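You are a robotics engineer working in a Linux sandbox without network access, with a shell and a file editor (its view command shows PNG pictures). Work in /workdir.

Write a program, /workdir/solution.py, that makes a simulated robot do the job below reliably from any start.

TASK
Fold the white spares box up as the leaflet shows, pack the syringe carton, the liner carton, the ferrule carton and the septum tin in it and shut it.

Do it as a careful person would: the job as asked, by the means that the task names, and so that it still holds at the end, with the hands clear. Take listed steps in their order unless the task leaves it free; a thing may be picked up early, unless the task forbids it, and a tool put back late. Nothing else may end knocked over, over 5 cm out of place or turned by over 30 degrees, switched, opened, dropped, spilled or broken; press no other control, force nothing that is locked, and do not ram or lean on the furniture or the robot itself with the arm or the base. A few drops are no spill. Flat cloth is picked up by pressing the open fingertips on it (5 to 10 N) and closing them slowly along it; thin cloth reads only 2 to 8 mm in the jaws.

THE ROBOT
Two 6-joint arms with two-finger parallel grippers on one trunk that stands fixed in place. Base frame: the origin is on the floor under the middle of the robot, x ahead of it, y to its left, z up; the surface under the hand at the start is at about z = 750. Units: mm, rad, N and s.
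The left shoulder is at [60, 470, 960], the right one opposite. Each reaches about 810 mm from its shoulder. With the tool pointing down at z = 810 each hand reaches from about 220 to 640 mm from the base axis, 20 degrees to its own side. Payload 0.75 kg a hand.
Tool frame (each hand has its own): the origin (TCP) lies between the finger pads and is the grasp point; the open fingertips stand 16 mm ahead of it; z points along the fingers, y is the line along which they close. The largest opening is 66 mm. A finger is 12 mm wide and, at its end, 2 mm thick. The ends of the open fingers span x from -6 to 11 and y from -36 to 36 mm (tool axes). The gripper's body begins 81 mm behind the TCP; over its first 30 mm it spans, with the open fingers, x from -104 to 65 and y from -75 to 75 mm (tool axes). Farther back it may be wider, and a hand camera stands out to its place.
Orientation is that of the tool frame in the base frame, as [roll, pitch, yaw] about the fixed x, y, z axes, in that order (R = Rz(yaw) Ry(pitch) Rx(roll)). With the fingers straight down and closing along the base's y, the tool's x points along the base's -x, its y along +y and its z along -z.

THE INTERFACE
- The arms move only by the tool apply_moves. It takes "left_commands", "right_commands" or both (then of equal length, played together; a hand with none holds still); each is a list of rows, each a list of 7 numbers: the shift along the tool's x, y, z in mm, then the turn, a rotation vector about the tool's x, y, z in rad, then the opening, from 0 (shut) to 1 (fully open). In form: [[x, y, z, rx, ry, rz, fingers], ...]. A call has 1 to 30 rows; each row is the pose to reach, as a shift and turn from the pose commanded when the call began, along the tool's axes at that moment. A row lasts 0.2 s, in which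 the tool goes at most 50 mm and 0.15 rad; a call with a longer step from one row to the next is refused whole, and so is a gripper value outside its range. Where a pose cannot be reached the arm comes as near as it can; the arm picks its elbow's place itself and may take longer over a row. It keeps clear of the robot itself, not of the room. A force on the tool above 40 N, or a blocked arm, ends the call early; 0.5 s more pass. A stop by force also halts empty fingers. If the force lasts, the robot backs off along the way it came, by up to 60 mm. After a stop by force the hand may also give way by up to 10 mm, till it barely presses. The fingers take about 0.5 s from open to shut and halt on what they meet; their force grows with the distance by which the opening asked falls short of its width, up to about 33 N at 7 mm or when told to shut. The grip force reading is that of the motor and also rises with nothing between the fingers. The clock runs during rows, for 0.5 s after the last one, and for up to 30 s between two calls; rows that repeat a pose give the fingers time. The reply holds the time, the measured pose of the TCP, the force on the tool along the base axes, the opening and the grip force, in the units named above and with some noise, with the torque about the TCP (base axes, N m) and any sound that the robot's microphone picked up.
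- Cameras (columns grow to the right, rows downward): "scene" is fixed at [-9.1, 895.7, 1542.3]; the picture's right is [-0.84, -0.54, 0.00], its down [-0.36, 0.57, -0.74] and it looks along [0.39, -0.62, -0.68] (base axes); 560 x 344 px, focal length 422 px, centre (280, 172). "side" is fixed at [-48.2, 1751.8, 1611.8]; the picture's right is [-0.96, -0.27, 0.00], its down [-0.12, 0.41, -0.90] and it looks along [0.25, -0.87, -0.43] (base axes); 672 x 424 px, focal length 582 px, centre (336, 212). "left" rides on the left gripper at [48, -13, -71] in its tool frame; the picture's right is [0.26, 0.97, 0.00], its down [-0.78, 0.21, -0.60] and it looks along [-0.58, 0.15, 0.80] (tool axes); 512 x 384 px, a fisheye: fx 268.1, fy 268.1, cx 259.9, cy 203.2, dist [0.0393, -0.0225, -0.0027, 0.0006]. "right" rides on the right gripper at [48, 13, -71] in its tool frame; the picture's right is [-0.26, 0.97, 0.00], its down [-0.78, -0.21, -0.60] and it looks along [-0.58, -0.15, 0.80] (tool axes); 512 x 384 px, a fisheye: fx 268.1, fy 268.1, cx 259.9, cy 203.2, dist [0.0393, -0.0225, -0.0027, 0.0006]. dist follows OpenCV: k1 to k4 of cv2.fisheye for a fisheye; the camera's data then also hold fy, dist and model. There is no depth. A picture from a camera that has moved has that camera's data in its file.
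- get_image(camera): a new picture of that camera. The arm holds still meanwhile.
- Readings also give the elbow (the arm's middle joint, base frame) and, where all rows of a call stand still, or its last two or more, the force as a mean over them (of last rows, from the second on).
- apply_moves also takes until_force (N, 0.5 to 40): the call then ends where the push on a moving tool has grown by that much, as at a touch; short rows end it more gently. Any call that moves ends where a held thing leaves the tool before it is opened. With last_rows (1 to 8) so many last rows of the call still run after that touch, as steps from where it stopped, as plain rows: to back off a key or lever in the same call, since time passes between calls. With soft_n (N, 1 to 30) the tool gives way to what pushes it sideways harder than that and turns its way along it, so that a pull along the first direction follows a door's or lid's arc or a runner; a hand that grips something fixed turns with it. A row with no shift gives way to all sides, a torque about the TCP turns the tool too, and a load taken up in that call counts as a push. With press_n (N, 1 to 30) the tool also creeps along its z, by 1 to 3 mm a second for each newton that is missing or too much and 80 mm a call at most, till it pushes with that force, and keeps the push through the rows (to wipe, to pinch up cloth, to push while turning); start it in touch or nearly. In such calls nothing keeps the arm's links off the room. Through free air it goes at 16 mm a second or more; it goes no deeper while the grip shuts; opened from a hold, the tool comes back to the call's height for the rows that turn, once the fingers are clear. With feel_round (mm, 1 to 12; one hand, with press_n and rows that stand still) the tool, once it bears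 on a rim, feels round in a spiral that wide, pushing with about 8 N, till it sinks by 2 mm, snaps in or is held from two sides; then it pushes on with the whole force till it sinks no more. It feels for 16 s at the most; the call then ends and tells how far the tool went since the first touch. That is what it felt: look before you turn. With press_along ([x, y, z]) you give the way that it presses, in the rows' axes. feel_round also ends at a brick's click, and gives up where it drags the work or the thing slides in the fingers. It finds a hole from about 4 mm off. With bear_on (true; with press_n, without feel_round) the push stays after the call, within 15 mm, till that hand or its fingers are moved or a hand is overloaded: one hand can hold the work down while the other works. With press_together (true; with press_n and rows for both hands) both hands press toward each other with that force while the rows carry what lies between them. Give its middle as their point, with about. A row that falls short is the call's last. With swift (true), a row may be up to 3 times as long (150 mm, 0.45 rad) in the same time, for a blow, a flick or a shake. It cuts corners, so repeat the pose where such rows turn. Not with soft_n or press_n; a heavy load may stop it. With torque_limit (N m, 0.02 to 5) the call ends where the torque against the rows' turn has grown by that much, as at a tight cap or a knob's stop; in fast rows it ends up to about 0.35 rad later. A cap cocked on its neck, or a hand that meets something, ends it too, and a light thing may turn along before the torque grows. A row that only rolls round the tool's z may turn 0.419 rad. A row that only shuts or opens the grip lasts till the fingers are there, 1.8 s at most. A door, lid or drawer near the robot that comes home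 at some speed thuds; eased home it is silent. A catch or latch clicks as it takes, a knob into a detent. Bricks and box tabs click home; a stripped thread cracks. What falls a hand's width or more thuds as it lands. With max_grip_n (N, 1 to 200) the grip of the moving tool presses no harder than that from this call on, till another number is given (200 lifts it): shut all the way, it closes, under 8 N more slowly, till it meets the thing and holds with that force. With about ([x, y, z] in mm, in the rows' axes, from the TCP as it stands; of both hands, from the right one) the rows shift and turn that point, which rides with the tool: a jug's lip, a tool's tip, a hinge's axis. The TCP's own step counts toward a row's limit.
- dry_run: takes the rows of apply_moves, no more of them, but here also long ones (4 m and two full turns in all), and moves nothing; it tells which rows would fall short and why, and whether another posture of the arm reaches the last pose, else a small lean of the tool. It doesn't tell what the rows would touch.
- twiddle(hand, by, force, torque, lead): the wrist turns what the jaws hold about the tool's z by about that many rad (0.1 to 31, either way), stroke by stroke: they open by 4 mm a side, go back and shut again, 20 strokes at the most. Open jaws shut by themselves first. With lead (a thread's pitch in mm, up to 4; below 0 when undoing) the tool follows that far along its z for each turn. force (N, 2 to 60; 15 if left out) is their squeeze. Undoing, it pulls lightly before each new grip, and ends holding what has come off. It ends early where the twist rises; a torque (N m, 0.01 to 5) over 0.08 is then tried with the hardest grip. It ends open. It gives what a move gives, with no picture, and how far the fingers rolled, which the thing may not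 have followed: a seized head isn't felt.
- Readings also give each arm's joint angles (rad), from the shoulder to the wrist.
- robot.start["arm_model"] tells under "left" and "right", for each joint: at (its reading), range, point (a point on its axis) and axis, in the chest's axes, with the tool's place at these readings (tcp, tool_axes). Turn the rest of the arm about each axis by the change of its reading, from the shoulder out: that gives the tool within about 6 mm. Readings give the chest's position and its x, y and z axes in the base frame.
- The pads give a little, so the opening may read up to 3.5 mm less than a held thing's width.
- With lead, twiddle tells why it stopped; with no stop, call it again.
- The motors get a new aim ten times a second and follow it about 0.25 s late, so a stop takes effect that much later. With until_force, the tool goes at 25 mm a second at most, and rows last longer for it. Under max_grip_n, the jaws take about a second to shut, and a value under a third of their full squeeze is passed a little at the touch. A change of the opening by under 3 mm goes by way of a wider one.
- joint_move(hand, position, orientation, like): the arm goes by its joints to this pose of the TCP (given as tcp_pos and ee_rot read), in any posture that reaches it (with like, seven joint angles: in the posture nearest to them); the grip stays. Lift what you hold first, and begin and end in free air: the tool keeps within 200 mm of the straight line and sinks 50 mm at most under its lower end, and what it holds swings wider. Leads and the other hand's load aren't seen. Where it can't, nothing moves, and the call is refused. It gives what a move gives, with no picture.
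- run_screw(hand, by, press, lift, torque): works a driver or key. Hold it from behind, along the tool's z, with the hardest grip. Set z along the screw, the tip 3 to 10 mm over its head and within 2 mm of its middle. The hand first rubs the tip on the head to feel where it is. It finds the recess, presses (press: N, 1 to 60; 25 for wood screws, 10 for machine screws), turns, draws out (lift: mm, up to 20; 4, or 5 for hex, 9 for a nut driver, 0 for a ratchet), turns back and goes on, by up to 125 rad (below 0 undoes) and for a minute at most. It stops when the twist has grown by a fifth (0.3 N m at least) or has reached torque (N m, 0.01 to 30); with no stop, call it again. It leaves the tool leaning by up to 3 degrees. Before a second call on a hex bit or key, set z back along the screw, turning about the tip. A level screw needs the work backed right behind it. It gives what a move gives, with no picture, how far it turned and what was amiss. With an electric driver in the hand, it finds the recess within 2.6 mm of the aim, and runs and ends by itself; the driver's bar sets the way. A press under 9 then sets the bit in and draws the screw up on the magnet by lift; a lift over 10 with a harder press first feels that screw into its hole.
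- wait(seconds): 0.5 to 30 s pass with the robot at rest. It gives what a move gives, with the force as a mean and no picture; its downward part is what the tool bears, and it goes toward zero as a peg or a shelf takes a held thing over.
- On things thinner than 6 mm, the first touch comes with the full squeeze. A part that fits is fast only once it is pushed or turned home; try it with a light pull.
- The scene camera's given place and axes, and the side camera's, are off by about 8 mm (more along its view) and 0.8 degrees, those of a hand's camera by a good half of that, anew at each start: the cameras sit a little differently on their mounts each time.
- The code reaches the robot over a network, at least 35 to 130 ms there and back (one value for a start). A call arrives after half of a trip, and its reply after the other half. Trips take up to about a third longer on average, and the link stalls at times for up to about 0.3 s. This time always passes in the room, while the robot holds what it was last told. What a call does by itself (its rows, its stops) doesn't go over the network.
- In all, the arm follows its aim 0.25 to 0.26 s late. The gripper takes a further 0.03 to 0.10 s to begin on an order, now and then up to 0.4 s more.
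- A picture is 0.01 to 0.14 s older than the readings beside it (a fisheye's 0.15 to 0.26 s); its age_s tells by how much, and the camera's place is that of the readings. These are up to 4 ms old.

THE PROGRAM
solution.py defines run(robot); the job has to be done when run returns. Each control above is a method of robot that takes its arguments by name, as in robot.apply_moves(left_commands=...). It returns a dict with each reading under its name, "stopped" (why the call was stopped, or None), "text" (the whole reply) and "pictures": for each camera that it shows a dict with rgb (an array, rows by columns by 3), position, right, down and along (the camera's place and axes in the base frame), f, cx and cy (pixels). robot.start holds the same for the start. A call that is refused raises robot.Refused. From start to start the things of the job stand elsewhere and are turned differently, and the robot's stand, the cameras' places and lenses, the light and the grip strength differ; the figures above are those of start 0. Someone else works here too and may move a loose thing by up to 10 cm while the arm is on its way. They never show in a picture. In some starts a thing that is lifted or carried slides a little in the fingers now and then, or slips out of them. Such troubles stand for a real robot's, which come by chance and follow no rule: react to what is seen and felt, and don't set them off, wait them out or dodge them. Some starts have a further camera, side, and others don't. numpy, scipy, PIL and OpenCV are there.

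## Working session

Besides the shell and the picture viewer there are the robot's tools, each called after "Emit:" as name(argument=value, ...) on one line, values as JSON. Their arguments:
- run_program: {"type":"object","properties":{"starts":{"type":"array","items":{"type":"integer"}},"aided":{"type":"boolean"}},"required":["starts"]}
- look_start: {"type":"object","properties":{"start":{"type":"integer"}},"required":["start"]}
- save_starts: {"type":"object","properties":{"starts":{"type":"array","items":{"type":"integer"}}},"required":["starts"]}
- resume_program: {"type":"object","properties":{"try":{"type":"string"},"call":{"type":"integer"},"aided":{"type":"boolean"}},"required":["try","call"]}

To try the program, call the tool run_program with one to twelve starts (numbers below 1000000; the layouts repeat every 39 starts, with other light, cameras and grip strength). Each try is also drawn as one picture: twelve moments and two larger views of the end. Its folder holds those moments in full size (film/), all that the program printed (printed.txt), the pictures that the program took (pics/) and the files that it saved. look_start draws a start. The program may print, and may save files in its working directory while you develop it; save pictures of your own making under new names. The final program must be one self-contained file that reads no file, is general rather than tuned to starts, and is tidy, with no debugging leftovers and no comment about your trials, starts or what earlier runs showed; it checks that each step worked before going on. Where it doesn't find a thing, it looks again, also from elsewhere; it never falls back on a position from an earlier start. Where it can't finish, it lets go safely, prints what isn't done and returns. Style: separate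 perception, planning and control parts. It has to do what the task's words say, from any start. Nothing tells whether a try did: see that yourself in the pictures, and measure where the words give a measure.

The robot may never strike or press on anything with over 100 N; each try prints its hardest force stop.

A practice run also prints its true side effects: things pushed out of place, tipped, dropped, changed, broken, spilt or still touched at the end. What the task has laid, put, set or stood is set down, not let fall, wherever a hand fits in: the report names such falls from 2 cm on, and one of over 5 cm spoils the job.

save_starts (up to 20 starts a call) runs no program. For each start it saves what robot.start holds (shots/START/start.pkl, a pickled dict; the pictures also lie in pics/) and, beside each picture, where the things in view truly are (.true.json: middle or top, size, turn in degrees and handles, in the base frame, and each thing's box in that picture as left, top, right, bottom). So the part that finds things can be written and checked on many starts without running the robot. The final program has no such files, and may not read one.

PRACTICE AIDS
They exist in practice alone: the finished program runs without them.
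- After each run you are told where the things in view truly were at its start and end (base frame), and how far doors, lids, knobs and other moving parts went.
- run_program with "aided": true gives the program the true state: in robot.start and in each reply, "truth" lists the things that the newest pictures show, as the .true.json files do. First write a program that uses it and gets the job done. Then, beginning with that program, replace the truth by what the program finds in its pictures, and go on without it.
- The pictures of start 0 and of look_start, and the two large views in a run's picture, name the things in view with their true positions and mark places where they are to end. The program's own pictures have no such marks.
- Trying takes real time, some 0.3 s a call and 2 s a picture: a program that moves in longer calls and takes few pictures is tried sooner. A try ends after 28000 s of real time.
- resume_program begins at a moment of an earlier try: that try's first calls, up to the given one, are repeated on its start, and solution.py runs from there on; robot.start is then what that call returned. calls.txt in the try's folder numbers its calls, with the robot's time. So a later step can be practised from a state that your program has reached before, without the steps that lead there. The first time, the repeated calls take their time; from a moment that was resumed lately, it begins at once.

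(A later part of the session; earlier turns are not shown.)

```bash
cd /workdir; cat src/d_see.py
```

```text
# =====================================================================================
# Perception: one Gaussian belief over the arms' errors, the box's place and its folds
# =====================================================================================

class Belief:
    def __init__(self):
        self.x, self.P, self.at = np.zeros(0), np.zeros((0, 0)), {}

    def add(self, name, sigma):
        n, k = len(self.x), len(sigma)
        self.at[name] = np.arange(n, n + k)
        self.x = np.r_[self.x, np.zeros(k)]
        self.P = np.pad(self.P, (0, k))
        self.reset(name, 0.0, sigma)

    def reset(self, name, mean, sigma):
        i = self.at[name]
        self.x[i] = mean
        self.P[i, :] = self.P[:, i] = 0
        self.P[i, i] = np.square(sigma)

    def loosen(self, name, sigma):
        i = self.at[name]
        self.P[i, i] += np.square(sigma)

    def __getitem__(self, name):
        return self.x[self.at[name]]

    def sigma(self, name):
        return np.sqrt(np.diag(self.P)[self.at[name]])

    def solve(self, x, J, residual, noise, reach):
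        """A robust step from x: the new mean, its covariance and the measurements' weights."""
        prior = np.linalg.inv(self.P)
        new, weight = x, np.ones(len(residual))
        for _ in range(6):
            w = weight / noise**2
            H = prior + J.T @ (J * w[:, None])
            new = x + np.linalg.solve(H, J.T @ (w * residual) - prior @ (x - self.x))
            weight = 1 / (1 + ((residual - J @ (new - x)) / reach)**2)**2
        P = np.linalg.inv(H)
        return new, (P + P.T) / 2, weight


class HandEye:
    """How a hand and its camera truly lie, given the readings: joint offsets, sag and mount."""

    def __init__(self, belief, chain, side):
        self.belief, self.chain, self.side = belief, chain, side
        s = 1 if side == "left" else -1
        axes = [[s * 0.2568, -0.7751, -0.5773], [0.9665, s * 0.206, s * 0.1532], [0, -0.5973, 0.802]]
        self.mount = pose(Rotation.from_matrix(axes).as_matrix(), (48.1, -s * 12.85, -71.1))
        belief.add(side + " joints", [0.01, 0.012, 0.012, 0.04, 0.04, 0.04, 0.002, 0.003])
        belief.add(side + " base", [3, 3, 1.5])
        belief.add(side + " mount", [2.2, 2.2, 5, 0.005, 0.005, 0.005])

    def loads(self, q):
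        """Gravity's torque (N m) on the shoulder and the elbow."""
        elbow, wrist, turns = self.chain.frames(q)
        ahead = turns[0][:, 0]
        hand = wrist + 70 * turns[5][:, 2]
        outer = 7.4 * (elbow + wrist) / 2 + 6.9 * hand
        about_elbow = (outer - 14.3 * elbow) @ ahead
        about_shoulder = about_elbow + 18.2 * (elbow - self.chain.shoulder) @ ahead
        return vec(about_shoulder, about_elbow) / 1000

    def _terms(self, q):
        """The joints' errors for each unknown."""
        terms = np.eye(6, 8)
        terms[1, 6], terms[2, 7] = self.loads(q) - (6.0, 2.6)
        return terms

    def tool(self, q, x=None):
        """The tool's true pose at the read joints q."""
        x, at = self.belief.x if x is None else x, self.belief.at
        return pose(None, x[at[self.side + " base"]]) @ self.chain.forward(q + self._terms(q) @ x[at[self.side + " joints"]])

    def joints(self, T, near):
        """The joints that are read when the tool truly has the pose T; None out of reach."""
        q = self.chain.inverse(pose(None, -self.belief[self.side + " base"]) @ T, near)
        return None if q is None else q - self._terms(q) @ self.belief[self.side + " joints"]

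    def camera(self, q, x):
        """The poses of the tool and its camera at the read joints q."""
        at = self.belief.at
        tool = self.tool(q, x) @ from_six(x[at["play"]])
        return tool, tool @ self.mount @ from_six(x[at[self.side + " mount"]])

    def twists(self, q, x):
        """For each block of unknowns the camera's twists about the base's origin."""
        tool, camera = self.camera(q, x)
        return {self.side + " joints": self.chain.jacobian(q, np.zeros(3)) @ self._terms(q),
                self.side + " base": np.eye(6, 3), "play": own_twists(tool), self.side + " mount": own_twists(camera)}


def own_twists(T):
    """Twists about the base's origin of shifts along and turns about a frame's own axes."""
    R, p = T[:3, :3], T[:3, 3]
    return np.block([[R, np.cross(p, R.T).T], [np.zeros((3, 3)), R]])


class Marks:
    """Short pieces of the creases, slots and cut edges of the blank."""

    def __init__(self, piece=19.0):
        rows = []
        for k, (name, p) in enumerate(PANELS.items()):
            joined = [c for c in PANELS.values() if c.parent == name] + ([p] if p.parent else [])
            for a, b, n in zip(p.outline, np.roll(p.outline, -1, 0), p.normals):
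                crease = next((c for c in joined if max(abs((e - c.hinge[:2]) @ c.outward[:2]) for e in (a, b)) < 0.1), None)
                length = np.linalg.norm(b - a)
                if (crease is None or crease is p) and length > 12:
                    cuts = np.linspace(2 / length, 1 - 2 / length, max(1, round(length / piece)) + 1)
                    rows += [(k, crease is p, *(a + (b - a) * s), *(a + (b - a) * t), *n) for s, t in zip(cuts, cuts[1:])]
        rows = np.array(rows, float)
        self.panel, self.crease = rows[:, 0].astype(int), rows[:, 1] > 0
        self.a, self.b, self.normal = (np.c_[rows[:, i:i + 2], np.zeros(len(rows))] for i in (2, 4, 6))
        self.parent = np.array([NAMES.index(PANELS[NAMES[k]].parent or "floor") for k in self.panel])
        self.carried = np.array([[carried_by(h, NAMES[k]) for h in HINGES] for k in self.panel])

    def seen_from(self, poses, eye):
        """Ends of every piece as it shows from a point, the width of its dark line (0: a plain edge)
        and whether the other panels leave it in sight."""
        stack = np.array([poses[n] for n in NAMES])
        R, origin = stack[self.panel, :3, :3], stack[self.panel, :3, 3]
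        a, b, out = (np.einsum("nij,nj->ni", R, v) for v in (self.a + Z * CARD / 2, self.b + Z * CARD / 2, self.normal))
        a, b = a + origin, b + origin
        to_eye = eye - (a + b) / 2
        to_eye /= np.linalg.norm(to_eye, axis=1)[:, None]
        own, other = R[:, :, 2], stack[self.parent, :3, 2]
        faces, other_faces, cut_faces = ((v * to_eye).sum(1) for v in (own, other, out))
        inside = self.crease & (faces > 0) & (other_faces > 0)
        outside = self.crease & (faces <= 0) & (other_faces <= 0)
        dark_cut = ~self.crease & (cut_faces > 0.35)
        middle = (own + other) / np.maximum(1 + (own * other).sum(1), 0.5)[:, None]
        rim = np.cross(b - a, to_eye)
        rim *= (np.sign((rim * out).sum(1)) / np.linalg.norm(rim, axis=1))[:, None]
        shift = np.where(self.crease[:, None], rim, own * np.sign(faces)[:, None])
        shift[inside], shift[outside], shift[dark_cut] = middle[inside], -0.8 * middle[outside], 0
        a, b = a + shift * CARD / 2, b + shift * CARD / 2
        width = np.where(inside, 5.0, np.where(dark_cut, CARD * cut_faces, 0.0))
        grazing = (np.abs(faces) < 0.12) | (outside & ((own * other).sum(1) > 0.9))
        return a, b, width, ~(hidden(a, eye, poses) | hidden(b, eye, poses) | grazing)


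def hidden(points, eye, poses, margin=1.5):
    """Which points have a panel between them and the eye."""
    covered = np.zeros(len(points), bool)
    distance = np.linalg.norm(points - eye, axis=1)
    for name, panel in PANELS.items():
        back = inv(poses[name] @ pose(None, Z * CARD / 2))
        p, e = apply(back, points), apply(back, eye)
        share = p[:, 2] / (p[:, 2] - e[2] + 1e-9)
        hit = p + share[:, None] * (e - p)
        covered |= (share * distance > 3) & (share < 1) & (np.abs(p[:, 2]) > 0.4) & (panel.outside(hit[:, :2]) < margin)
    return covered


class EdgeImage:
    """Responses of a picture to dark lines and plain edges, across given pieces of line."""

    STEP = 0.5

    def __init__(self, view):
        self.view = view
        rgb = view.rgb.astype(np.float32)
        self.log = np.log(rgb + 8)
        bright = np.percentile(rgb.max(2), 85)
        dark = ndimage.binary_opening(rgb.max(2) < 0.36 * bright, iterations=3)
        clear = ~ndimage.binary_dilation(dark, iterations=4)
        clear[:3], clear[-3:], clear[:, :3], clear[:, -3:] = False, False, False, False
        self.clear = clear.astype(np.float32)

    def respond(self, line, normal, width, reach):
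        """line: pixels along each piece. Gives the offsets and the response at each of them."""
        pad = 20
        offsets = np.arange(-np.ceil(reach / self.STEP) - pad, np.ceil(reach / self.STEP) + pad + 1) * self.STEP
        px = line[:, :, None, :] + offsets[None, None, :, None] * normal[:, None, None, :]
        strips = self.view.sample(self.log, px)
        profile = 0.5 * (strips.mean(1) + np.median(strips, 1))
        grey = profile.mean(2)
        tint = profile - grey[..., None]
        response = np.zeros(grey.shape)
        scale = np.where(width > 0, np.clip(np.round(0.8 * width) / 2, 1.0, 4.0), 0.0)
        for s in np.unique(scale):
            k, sigma = scale == s, max(s, 1.0) / self.STEP
            if s > 0:
                response[k] = 2.5 * sigma**2 * ndimage.gaussian_filter1d(grey[k], sigma, 1, order=2)
            else:
                slope, hue = (ndimage.gaussian_filter1d(v[k], sigma, 1, order=1) for v in (grey, tint))
                response[k] = 2.0 * sigma * np.sqrt(slope**2 + 4 * (hue**2).sum(2))
        response *= self.view.sample(self.clear, px).min(1) > 0.99
        return offsets[pad:-pad], response[:, pad:-pad]


def best_peaks(offsets, response, spread, floor):
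    """For each row the likeliest peak, given how far from zero it may lie: offset and height."""
    left, here, right = response[:, :-2], response[:, 1:-1], response[:, 2:]
    peak = (here > left) & (here >= right) & (here > floor) & (left > 0) & (right > 0)
    score = peak * np.sqrt(np.clip(here, 0, 8 * floor)) * np.exp(-0.5 * (offsets[1:-1] / spread[:, None])**2)
    rows, k = np.arange(len(score)), score.argmax(1)
    a, b, c = left[rows, k], here[rows, k], right[rows, k]
    fine = 0.5 * (a - c) / np.minimum(a - 2 * b + c, -1e-9)
    found = score[rows, k] > 0.01 * np.sqrt(floor)
    return np.where(found, offsets[k + 1] + fine * (offsets[1] - offsets[0]), 0.0), b * found


class Tracker:
    """Fits the jointed model of the box and the fingers' outline to the hand cameras' pictures."""

    PLAY = [0.3, 0.3, 0.3, 0.002, 0.002, 0.002]

    def __init__(self, chains):
        self.belief = Belief()
        self.eyes = {side: HandEye(self.belief, chain, side) for side, chain in chains.items()}
        self.belief.add("play", self.PLAY)
        self.belief.add("box", [1, 1, 1, 1, 1, 1])
        self.belief.add("folds", np.full(len(HINGES), 1e-3))
        self.marks = Marks()
        self.used = None

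    # ---- state

    def floor(self, x=None):
        b = (self.belief.x if x is None else x)[self.belief.at["box"]]
        return pose(_rz(b[5]), b[:3] + Z * TABLE_Z) @ from_six(vec(0, 0, 0, b[3], b[4], 0))

    def angles(self, x=None):
        return dict(zip(HINGES, np.degrees((self.belief.x if x is None else x)[self.belief.at["folds"]])))

    def poses(self, x=None):
        return panel_poses(self.floor(x), self.angles(x))

    def place_box(self, x, y, yaw, mm, deg):
        self.belief.reset("box", [x, y, 0, 0, 0, np.radians(yaw)], [mm, mm, 0.7, 1e-3, 1e-3, np.radians(deg)])

    def box_may_move(self, mm, deg):
        self.belief.loosen("box", [mm, mm, 0, 0, 0, np.radians(deg)])

    def expect(self, hinge, angle, spread):
        i = self.belief.at["folds"][HINGES.index(hinge)]
        self.belief.x[i] = np.radians(angle)
        self.belief.P[i, :] = self.belief.P[:, i] = 0
        self.belief.P[i, i] = np.radians(spread)**2

    # ---- measurements

    def _joints(self, view, side, near):
        eye = self.eyes[side]
        return eye.chain.inverse(view.T @ inv(eye.mount), near)

    def _slopes(self, view, camera, points, normal):
        """Change of each point's pixel, along its normal, for a twist of the point (n x 6)."""
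        base = view.project(points, camera)
        g = np.stack([((view.project(points + 0.01 * e, camera) - base) * normal).sum(1) for e in (X, Y, Z)], 1) / 0.01
        return np.c_[g, np.cross(points, g)]

    def _predict(self, view, side, q, x):
        """The pieces in sight: pixels along them, normals, dark widths, pixels per mm and the Jacobian."""
        eye, at, m = self.eyes[side], self.belief.at, self.marks
        camera, poses = eye.camera(q, x)[1], self.poses(x)
        a, b, width, visible = m.seen_from(poses, camera[:3, 3])
        line = view.project(a[:, None] + (b - a)[:, None] * np.linspace(0.03, 0.97, 9)[None, :, None], camera)
        along = line[:, -1] - line[:, 0]
        length = np.linalg.norm(along, axis=1) + 1e-9
        normal = np.c_[-along[:, 1], along[:, 0]] / length[:, None]
        centre = line[:, 4]
        visible &= (length > 6) & (line.min((1, 2)) > 0) & (centre[:, 0] < view.width) & (centre[:, 1] < view.height)
        slopes = self._slopes(view, camera, (a + b) / 2, normal)
        zoom = np.linalg.norm(slopes[:, :3], axis=1)
        apart = centre[None] - centre[:, None]
        across, lengthwise = (np.abs((apart * v[:, None]).sum(2)) for v in (normal, along / length[:, None]))
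        rival = (np.abs(normal @ normal.T) > 0.95) & (lengthwise < 0.55 * length[:, None]) & visible[None]
        rival &= across < np.maximum(3.5, 1.6 * width * zoom)[:, None]
        np.fill_diagonal(rival, False)
        visible &= ~rival.any(1)
        J = np.zeros((len(a), len(x)))
        for block, twists in eye.twists(q, x).items():
            J[:, at[block]] = -slopes @ twists
        box = own_twists(poses["floor"])
        box[:3, :3] = np.eye(3)
        J[:, at["box"]] = slopes @ box
        for k, name in enumerate(HINGES):
            axis, point = poses[name][:3, :3] @ PANELS[name].axis, apply(poses[name], PANELS[name].hinge)
            J[:, at["folds"][k]] = m.carried[:, k] * (slopes @ np.r_[np.cross(point, axis), axis])
        k = np.flatnonzero(visible)
        return k, line[k], normal[k], width[k] * zoom[k], zoom[k], J[k]

    def see_box(self, view, side, near):
        """Takes in one picture of the box; gives the share of the expected edges that were found."""
        belief = self.belief
        belief.reset("play", 0.0, self.PLAY)
        image, q = EdgeImage(view), self._joints(view, side, near)
        x, P, share = belief.x.copy(), belief.P, 0.0
        for doubt in (1, 0.6, 0.35, 0.2, 0.1, 0.04, 0):
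            k, line, normal, width, zoom, J = self._predict(view, side, q, x)
            clear = view.sample(image.clear, line).min(1) > 0.99
            if clear.sum() < 6:
                return 0.0
            noise = np.hypot(np.where(width > 0, 0.5, 0.7), 0.45 * zoom)
            before, now = (np.sqrt(((J @ C) * J).sum(1)) for C in (belief.P, P))
            spread = np.minimum(np.sqrt((doubt * before)**2 + now**2 + noise**2), 20)
            offsets, response = image.respond(line, normal, width, 3 * spread.max())
            offset, height = best_peaks(offsets, response, 1.3 * spread, 0.018)
            ok = clear & (height > 0)
            reach = 2.5 * np.hypot(noise, 0.4 * doubt * before)
            trust = noise * np.sqrt(1 + 0.03 / np.maximum(height, 1e-3)) * (1 + 2 * doubt)
            x, P, weight = belief.solve(x, J[ok], offset[ok], trust[ok], reach[ok])
            share = (weight > 0.5).sum() / clear.sum()
        belief.x, belief.P = x, P
        self.used = (k[ok], line[ok], normal[ok], offset[ok], weight, line[clear & ~ok])
        return share

    def touch(self, side, q, point, height):
        """Takes in that a point of the tool lies at a height above the table."""
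        belief, eye = self.belief, self.eyes[side]
        place = apply(eye.tool(q), point)
        J = np.zeros((1, len(belief.x)))
        for block in (side + " joints", side + " base"):
            J[0, belief.at[block]] = np.r_[Z, np.cross(place, Z)] @ eye.twists(q, belief.x)[block]
        J[0, belief.at["box"][2]] = -1
        belief.x, belief.P, _ = belief.solve(belief.x, J, vec(self.floor()[2, 3] + height - place[2]), vec(0.4), 8.0)

    def see_fingers(self, view, side, opening):
        """Finds how the camera sits on its mount from the outline of the open fingers."""
        belief, eye = self.belief, self.eyes[side]
        at = belief.at[side + " mount"]
        grey = view.rgb.astype(np.float32).mean(2)
        x, P, good = belief.x.copy(), belief.P, 0
        for spread in (9, 5, 2.5, 1.2, 0.8):
            camera = eye.mount @ from_six(x[at])
            ends, centres = [], []
            for s in (-1, 1):
                corners = finger_corners(opening, s)
                seen = apply(inv(camera), corners)
                hull = cv2.convexHull((seen[:, :2] / seen[:, 2:]).astype(np.float32), returnPoints=False).ravel()
                for i, j in zip(hull, np.roll(hull, 1)):
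                    if abs(i - j) == 4 or (abs(i - j) == 2 and max(i, j) < 4):
                        for t in np.linspace(0.1, 0.9, 6) if abs(i - j) == 4 else (0.3, 0.5, 0.7):
                            ends.append([corners[i] + (corners[j] - corners[i]) * (t + d) for d in (-0.03, 0, 0.03)])
                            centres.append(corners.mean(0))
            ends = np.array(ends)
            line = view.project(ends, camera)
            normal = (line[:, 2] - line[:, 0]) @ [[0, 1], [-1, 0]]
            normal *= (np.sign(((line[:, 1] - view.project(centres, camera)) * normal).sum(1))
                       / np.linalg.norm(normal, axis=1))[:, None]
            offsets = np.arange(-3 * spread - 3, 3 * spread + 3.1, 0.25)
            profile = view.sample(grey, line[:, :, None] + offsets[None, None, :, None] * normal[:, None, None]).mean(1)
            response = ndimage.gaussian_filter1d(profile, 3, 1, order=1) * (np.roll(profile, 10, 1) < 75)
            offset, height = best_peaks(offsets, response, np.full(len(line), 1.5 * spread), 3.0)
            ok = height > 0
            J = np.zeros((len(line), len(x)))
            J[:, at] = -self._slopes(view, camera, ends[:, 1], normal) @ own_twists(camera)
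            x, P, weight = belief.solve(x, J[ok], offset[ok], np.full(ok.sum(), 0.3 + 0.1 * spread), 1.2 * spread)
            good = (weight > 0.6).sum() / len(line)
        if good > 0.7:
            belief.x, belief.P = x, P
        return good > 0.7

    def find_blank(self, view, side, near):
        """Searches a picture for the creases of the flat blank; gives how clearly they stand out."""
        camera = self.eyes[side].camera(self._joints(view, side, near), self.belief.x)[1]
        cell, corner = 2.0, vec(0, -300)
        grid = np.stack(np.meshgrid(np.arange(420), np.arange(580), indexing="ij"), -1) * cell + corner
        px = view.project(np.dstack([grid, np.full(grid.shape[:2], TABLE_Z + CARD)]), camera)
        image = EdgeImage(view)
        grey, clear = view.sample(image.log.mean(2), px), view.sample(image.clear, px) > 0.99
        rough = ndimage.uniform_filter(np.abs(grey - ndimage.gaussian_filter(grey, 3)), 11)
        best = (-np.inf,)
        pieces = [(a[:2], b[:2]) for a, b, c in zip(self.marks.a, self.marks.b, self.marks.crease) if c]
        for yaw in np.arange(-45, 60, 1.5):
            turn = rot(Z, yaw)[:2, :2]
            level = cv2.getRotationMatrix2D((290, 210), -yaw, 1.0)
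            score = 0
            g, ok = (cv2.warpAffine(v.astype(np.float32), level, (580, 420), borderValue=0) for v in (grey, clear & (rough < 0.06)))
            for axis in (0, 1):
                sigma = [5.0, 5.0]
                sigma[axis] = 1.5
                ridge = np.clip(ndimage.gaussian_filter(g, sigma, order=[2 * (axis == 0), 2 * (axis == 1)]), -0.006, 0.006)
                ridge = ndimage.maximum_filter1d(ridge * ndimage.minimum_filter(ok > 0.99, 7), 3, axis)
                template = np.zeros((151, 341), np.float32)
                for a, b in pieces:
                    if abs(a[axis] - b[axis]) < 1:
                        cv2.line(template, *[tuple(np.round(e[::-1] / cell + (170, 75)).astype(int)) for e in (a, b)], 1.0)
                score = score + cv2.filter2D(ridge.astype(np.float32), -1, template, borderType=cv2.BORDER_CONSTANT)
            i, j = np.unravel_index(score.argmax(), score.shape)
            place = corner + cell * (vec(210, 290) + turn @ (vec(i, j) - (210, 290)))
            best = max(best, (float(score[i, j]), *place, yaw))
        self.place_box(*best[1:], 4.0, 1.5)
        return best[0]
```

```bash
cd /workdir; cat src/e_arm.py src/f_plan.py src/z_dev.py
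```

```text
# =====================================================================================
# Control: true poses become rows, with the joints' lag and the wanted push allowed for
# =====================================================================================

class Trouble(Exception):
    """A step that cannot go on as planned."""


class Step:
    """A pose for the tool to pass, with the fingers' opening in mm (None: as before).
    Where it bears on something, it is to push down with that many newtons."""

    def __init__(self, T, opening=None, push=0.0):
        self.T, self.opening, self.push = T, opening, push


class Arm:
    """One arm. Friction keeps each joint short of its command, by an amount that is learnt on the way."""

    GIVE = vec(0, 1 / 520e3, 1 / 450e3, 0, 0, 0)    # rad per N mm

    def __init__(self, start, side, chain, eye):
        self.side, self.chain, self.eye = side, chain, eye
        self.read(start)
        self.command = chain.forward(self.q)
        self.aim = Step(self.pose, FULL_OPENING)
        self.q_aim, self.way, self.learnt = self.q.copy(), np.zeros(6), np.zeros((2, 6))

    def read(self, reply):
        T = pose(Rotation.from_euler("xyz", reply[self.side + "_ee_rot"]).as_matrix(), reply[self.side + "_tcp_pos"])
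        rough = np.array(reply[self.side + "_joint angles"])[Chain.USED]
        fine = self.chain.inverse(T, rough)
        self.q = fine if fine is not None and np.abs(fine - rough).max() < 0.02 else rough
        self.width = reply[self.side + "_grip_width"]
        self.squeeze = reply[self.side + "_gripper_force"]

    @property
    def pose(self):
        return self.eye.tool(self.q)

    def _shares(self):
        return np.array([1 + self.way, 1 - self.way]) / 2

    def lag(self, q):
        """By how much (rad) each joint stays off its command, for the way in which it last moved."""
        weight = self.eye.loads(q)[0]
        usual = np.array([[-2.5, 4, -6, -3, 0, -3], [2.2, 6.5 * weight, 8, 3, 6, 3]]) / 1000
        return ((usual + self.learnt) * self._shares()).sum(0)

    def bend(self, q, step):
        """By how much (rad) the joints must be aimed beyond a step for the tool to push down there."""
        return -step.push * self.chain.jacobian(q, apply(step.T, TIP * Z))[2] * self.GIVE

    def learn(self, gain):
        self.learnt += gain * self._shares() * np.clip(self.q - self.q_aim, -0.015, 0.015)

    def posture(self, T):
        """The joints for a pose with the forearm and the wrist least rolled; None out of reach."""
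        q = self.eye.joints(T, np.zeros(6))
        if q is not None and abs(q[3]) > np.pi / 2:
            q = self.eye.joints(T, q * (1, 1, 1, 0, -1, 1) - np.pi * np.sign(q[5]) * np.eye(6)[5])
        return None if q is None else wrap(q, 2 * np.pi)

    def ease(self, steps):
        """How far (rad) the joints keep from their limits along a path."""
        q, least = self.posture(steps[0].T), np.pi
        for step in steps:
            q = None if q is None else self.eye.joints(step.T, q)
            least = min(least, self.chain.margin(q))
        return least

    def sample(self, steps, speed, turn):
        """Steps for single rows, at speed mm and turn degrees a second at the most."""
        rows, last = [], self.aim
        for step in steps:
            opening = last.opening if step.opening is None else step.opening
            move = to_six(inv(last.T) @ step.T)
            shift = np.linalg.norm(step.T[:3, 3] - last.T[:3, 3]) + 0.4 * abs(step.push - last.push)
            seconds = max(shift / speed, np.degrees(np.linalg.norm(move[3:])) / turn)
            n = max(1, int(np.ceil(seconds / 0.2 - 1e-6)))
            rows += [Step(blend(last.T, step.T, t), opening if opening == 0 else last.opening + t * (opening - last.opening),
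                          last.push + t * (step.push - last.push)) for t in np.arange(1, n + 1) / n]
            last = rows[-1]
        return rows

    def commands(self, steps):
        """The poses to command and the openings, one for each step."""
        planned, q = [], self.q_aim
        for step in steps:
            q = self.eye.joints(step.T, q)
            if self.chain.margin(q) < 0.01:
                raise Trouble(f"the {self.side} arm cannot reach {step.T[:3, 3].round()}")
            planned.append(q)
        out = []
        for step, q in zip(steps, planned):
            self.way = np.clip(self.way + (q - self.q_aim) / 0.0015, -1, 1)
            if step.push > 2:
                self.way[1] = 1
            out.append((self.chain.forward(q - self.lag(q) + self.bend(q, step)), step.opening))
            self.q_aim, self.aim = q, step
        return out


class Robot:
    """Both arms and their cameras."""

    def __init__(self, robot):
        self.robot = robot
        chains = {side: Chain(robot.start, side) for side in ("left", "right")}
        self.tracker = Tracker(chains)
        self.arms = {side: Arm(robot.start, side, chains[side], self.tracker.eyes[side]) for side in chains}
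        self.left, self.right = self.arms["left"], self.arms["right"]
        self.reply = robot.start

    def _took(self, reply):
        self.reply = reply
        for arm in self.arms.values():
            arm.read(reply)

    def _play(self, plans, **options):
        """Sends each arm's commanded poses, in calls of at most 30 rows."""
        length = max(len(p) for p in plans.values())
        plans = {arm: p + p[-1:] * (length - len(p)) for arm, p in plans.items()}
        rows = {arm: [] for arm in plans}
        for k in range(length):
            before = {arm: (p[k - 1] if k else (arm.command, p[0][1])) for arm, p in plans.items()}
            moves = [to_six(inv(before[arm][0]) @ p[k][0]) for arm, p in plans.items()]
            n = int(max(max(np.linalg.norm(m[:3]) / 46, np.linalg.norm(m[3:]) / 0.14) for m in moves)) + 1
            for arm, p in plans.items():
                rows[arm] += [(blend(before[arm][0], p[k][0], t), p[k][1]) for t in np.arange(1, n + 1) / n]
        total = len(next(iter(rows.values())))
        for part in np.array_split(np.arange(total), -(-total // 30)):
            call = {arm.side + "_commands": [[*map(float, to_six(inv(arm.command) @ r[k][0])),
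                                              float(np.clip(r[k][1] / FULL_OPENING, 0, 1))] for k in part]
                    for arm, r in rows.items()}
            self._took(self.robot.apply_moves(**call, **options))
            for arm, r in rows.items():
                arm.command = r[part[-1]][0]
            if self.reply["stopped"]:
                for arm in rows:
                    arm.command, arm.q_aim, arm.aim = arm.chain.forward(arm.q), arm.q, Step(arm.pose, arm.aim.opening)
                raise Trouble(self.reply["stopped"])
            for line in self.reply["text"].split("\n"):
                if "out of reach" in line:
                    raise Trouble(line)
        for arm in plans:
            arm.q_aim = arm.chain.inverse(arm.chain.forward(arm.q_aim), arm.q)

    def move(self, arm, steps, speed=150, turn=35, rest=0, **options):
        self.move_both({arm: steps}, speed, turn, rest, **options)

    def move_both(self, paths, speed=150, turn=35, rest=0, **options):
        plans = {}
        for arm, steps in paths.items():
            rows = arm.sample(steps, speed, turn)
            plans[arm] = arm.commands(rows + rows[-1:] * rest)
        self._play(plans, **options)

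    def travel(self, arm, steps, speed=200, turn=38, rest=1, **options):
        """A move that ends in free air, where the joints' lag shows."""
        self.move(arm, steps, speed, turn, rest, **options)
        arm.learn(0.5)

    def swing(self, arm, step, **options):
        """Goes to a step through free air, along a straight line but with the wrist's joints turning evenly."""
        q0, q1 = arm.q_aim, arm.posture(step.T)
        if arm.chain.margin(q1) < 0.01:
            raise Trouble(f"the {arm.side} arm cannot reach {step.T[:3, 3].round()}")
        n = int(np.abs(q1 - q0).max() / 0.12) + 1
        steps = []
        for t in np.arange(1, n + 1) / n:
            T = arm.eye.tool(q0 + t * (q1 - q0))
            T[2, 3] = max(T[2, 3], arm.aim.T[2, 3] + t * (step.T[2, 3] - arm.aim.T[2, 3]))
            steps.append(Step(T, step.opening))
        self.travel(arm, steps, **options)

    def jump(self, arm, T):
        """Goes to a pose by the joints, which also makes the commanded pose known."""
        q = arm.eye.joints(T, arm.q)
        arm.command = arm.chain.forward(q)
        self._took(self.robot.joint_move(hand=arm.side, position=arm.command[:3, 3].tolist(),
                                         orientation=Rotation.from_matrix(arm.command[:3, :3]).as_euler("xyz").tolist(),
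                                         like=np.insert(q, 2, 0.0).tolist()))
        arm.q_aim, arm.aim = q, Step(T, arm.aim.opening)

    def picture(self, camera):
        return View(self.robot.get_image(camera=camera)["pictures"][camera])


# =====================================================================================
# Planning: the tool's paths for each manoeuvre
# =====================================================================================

TIP_MIDDLE = 2.6    # the middle of the fingertips along the tool's x
INNER, MIDDLE, OUTER = -1, 0, 1


def tool_pose(point, along, closing, opening=0.0, finger=MIDDLE, flip=1):
    """The pose that has a fingertip at the point; the OUTER finger is the one on the closing axis' far side."""
    z = unit(along)
    y = flip * unit(np.asarray(closing, float) - z * (z @ closing))
    R = np.c_[np.cross(y, z), y, z]
    return pose(R, np.asarray(point, float) - R @ (TIP_MIDDLE, flip * finger * opening / 2, TIP))


class Crease:
    """Paths in the plane across a level crease: x leads out along the flat flap and z up, from the hinge's axis.
    A tool with a positive tilt leans over the panel that the flap hangs on."""

    def __init__(self, floor, name, flip=1, along=0.0):
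        p = PANELS[name]
        across = np.cross(Z, p.outward)
        self.frame = floor @ pose(np.c_[p.outward, across, Z], p.hinge + along * across)
        self.length = p.length + (PANELS["inner"].length if name == "top" else 0)
        self.flip = flip

    @staticmethod
    def on_flap(angle, r, outside=0.0):
        return vec(r * cos(angle) + outside * sin(angle), 0, r * sin(angle) - outside * cos(angle))

    def tool(self, point, tilt, opening=0.0, finger=MIDDLE):
        return self.frame @ tool_pose(point, (sin(tilt), 0, -cos(tilt)), (cos(tilt), 0, sin(tilt)), opening, finger, self.flip)

    def step(self, point, tilt, opening=0.0, finger=MIDDLE, push=0.0):
        return Step(self.tool(point, tilt, opening, finger), opening, push)


import pickle, time, sys
np.set_printoptions(suppress=True, linewidth=200)
class Logged:
    def __init__(s, robot):
        s._r = robot; s.start = robot.start; s.Refused = robot.Refused; s.log = [('start', {}, robot.start)]; s.truth = {}; s.n = 0
        s.take(robot.start)
    def take(s, r):
        for t in r.get('truth') or []:
            s.truth[t['name'].replace('white spares box', 'box').replace('box ', '')] = (s.n, t)
    def __getattr__(s, k):
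        f = getattr(s._r, k)
        def g(**a):
            r = f(**a); s.n += 1; s.log.append((k, a, r)); s.take(r); return r
        return g
    def save(s): pickle.dump(s.log, open('log.pkl', 'wb'))
SHORT = {'left side': 'side_l', 'right side': 'side_r', 'front wall': 'front', 'wall top': 'top', 'inner wall': 'inner', 'back wall': 'back', 'lid': 'lid', 'lid flap': 'flap',
         'left lid wing': 'wing_l', 'right lid wing': 'wing_r', 'left front ear': 'ear_lf', 'left back ear': 'ear_lb', 'right front ear': 'ear_rf', 'right back ear': 'ear_rb'}
def tr_str(L):
    b = L.truth.get('box'); s = f"{b[1]['centre']} y{b[1]['yaw']:.0f} t{b[1]['tilt']}".replace('.0', '') if b and b[0] == L.n else '-'
    return s + ' ' + ' '.join(f"{SHORT[k]}={t['now']:.0f}" for k, (n, t) in L.truth.items() if k in SHORT and n == L.n and abs(t['now']) > 0.4)
def grip(point, z, y, local=(2.6, 0, TIP)):
    z = unit(z); y = unit(np.asarray(y, float) - z * (z @ y)); R = np.c_[np.cross(y, z), y, z]
    return pose(R, np.asarray(point, float) - R @ local)
def say(R, arm, tag=''):
    B = R.tracker.floor(); T = inv(B) @ arm.pose; A = inv(B) @ arm.aim.T
    tips = [apply(T, (2.6, s * arm.width / 2, TIP)).round(1) for s in (-1, 1)]
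    print(R.robot.n, tag, *tips, 'err', (apply(T, (0, 0, TIP)) - apply(A, (0, 0, TIP))).round(1), np.degrees(to_six(T @ inv(A))[3:]).round(1), 'w', arm.width, 'g', arm.squeeze, 'F', np.round(R.reply[arm.side + '_wrist_force']), '|', tr_str(R.robot), *[l for l in R.reply['text'].split('\n') if 'sound' in l or 'hear' in l])
def calibrate(R):
    tr, L = R.tracker, R.left; st = R.robot.start
    v = View(st['pictures']['left']); print('fingers', tr.see_fingers(v, 'left', L.width), tr.see_fingers(View(st['pictures']['right']), 'right', R.right.width))
    R.jump(L, grip((370, 300, 1000), (-.3, 0, -1), Y))
    R.move(L, [L.aim], rest=1)
    v = R.picture('left'); print(tr.find_blank(v, 'left', L.q)); tr.box_may_move(6, 1); print(tr.see_box(v, 'left', L.q)); tr.box_may_move(20, 3)
    for p, z, y in (((0, 60, 130), (-.4, 0, -1), Y), ((-20, 0, 90), (0, -.3, -1), (-1, 0.5, 0)), ((20, 0, 90), (0, .4, -1), X), ((0, -30, 90), (0, 0, -1), (.5, 1, 0))):
        R.travel(L, [Step(tr.floor() @ grip(p, z, y))], rest=2); print(round(tr.see_box(R.picture('left'), 'left', L.q), 2), ((L.q-L.q_aim)*1000).round(0), L.way)
    print(tr.belief['box'].round(3))
def run(robot):
    L = Logged(robot); R = Robot(L)
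    try: experiment(R)
    except Trouble as e: print('TROUBLE', e)
    finally: L.save()
import os
START = int(os.getcwd().split('start')[-1].split('_')[0]) if 'start' in os.getcwd() else 0
V = START // 39
LONG = {v: k for k, v in SHORT.items()}
def true_angle(R, h):
    t = R.robot.truth.get(LONG[h]); return t[1]['now'] if t else 0.0
def hinge_frame(name, along=0.0):
    """x outward, z up, origin on the crease at the card's top face."""
    p = PANELS[name]
    return pose(np.c_[p.outward, np.cross(Z, p.outward), Z], p.hinge + Z * CARD / 2 + along * np.cross(Z, p.outward))
def save_state(R, tag, **extra):
    d = dict(x=R.tracker.belief.x, P=R.tracker.belief.P, start={k: v for k, v in R.robot.start.items() if k != 'pictures'}, truth=R.robot.truth, n=R.robot.n, extra=extra,
             arms={s: dict(command=a.command, aim=(a.aim.T, a.aim.opening, a.aim.push), q_aim=a.q_aim, way=a.way, learnt=a.learnt) for s, a in R.arms.items()})
    pickle.dump(d, open(f'state_{tag}.pkl', 'wb')); print('STATE', tag, 'call', R.robot.n)
def load_state(L, path):
    d = pickle.load(open(path, 'rb')); now = L.start; L.start = {**d['start'], **now}; R = Robot(L)
    R.tracker.belief.x, R.tracker.belief.P = d['x'], d['P']; L.truth = {**d['truth'], **L.truth}; L.n = d['n']
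    for s, a in R.arms.items():
        a.__dict__.update(d['arms'][s]); a.aim = Step(*a.aim)
    R.extra = d['extra']; return R
def run(robot):
    sys.stdout = open('more.txt', 'w', buffering=1)
    L = Logged(robot); R = load_state(L, RESUME) if RESUME else Robot(L)
    try: experiment(R)
    except Trouble as e: print('TROUBLE', e)
    finally: L.save()
RESUME = None

def ang(R, name): return true_angle(R, name) + (true_angle(R, 'inner') if name == 'top' else true_angle(R, 'top') if name == 'inner' else 0)
def dlook(R, T, mm=8):
    tr, L = R.tracker, R.left
    R.swing(L, Step(T, 66), max_grip_n=200); tr.box_may_move(mm, 2)
    v = R.picture('left')
    for h in HINGES: tr.expect(h, true_angle(R, h), 1.5)
    return tr.see_box(v, 'left', L.q)
def dcrease(R, name, flip=None):
    if flip: return Crease(R.tracker.floor(), name, flip)
    return max((Crease(R.tracker.floor(), name, f) for f in (1, -1)), key=lambda c: R.left.ease([c.step((0, 0, 30), t) for t in (0, 15, 30, 45)]))
OUT = []
def note(R, C, name, tag, full=True):
    L = R.left; T = inv(C.frame) @ L.pose; a, b = (apply(T, (2.6, k * C.flip * L.width / 2, TIP)) for k in (-1, 1))
    OUT.append(f"{tag}[{ang(R, name):.0f}d w{L.width:.1f} g{L.squeeze:.0f} " + (f"i{a[0]:.0f},{a[2]:.1f} o{b[0]:.0f},{b[2]:.1f} " if full else f"i{a[0]:.0f} ") + f"F{R.reply['left_wrist_force'][2]:.0f}]")
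def flush(*a): print(*a, *OUT); OUT.clear()
```

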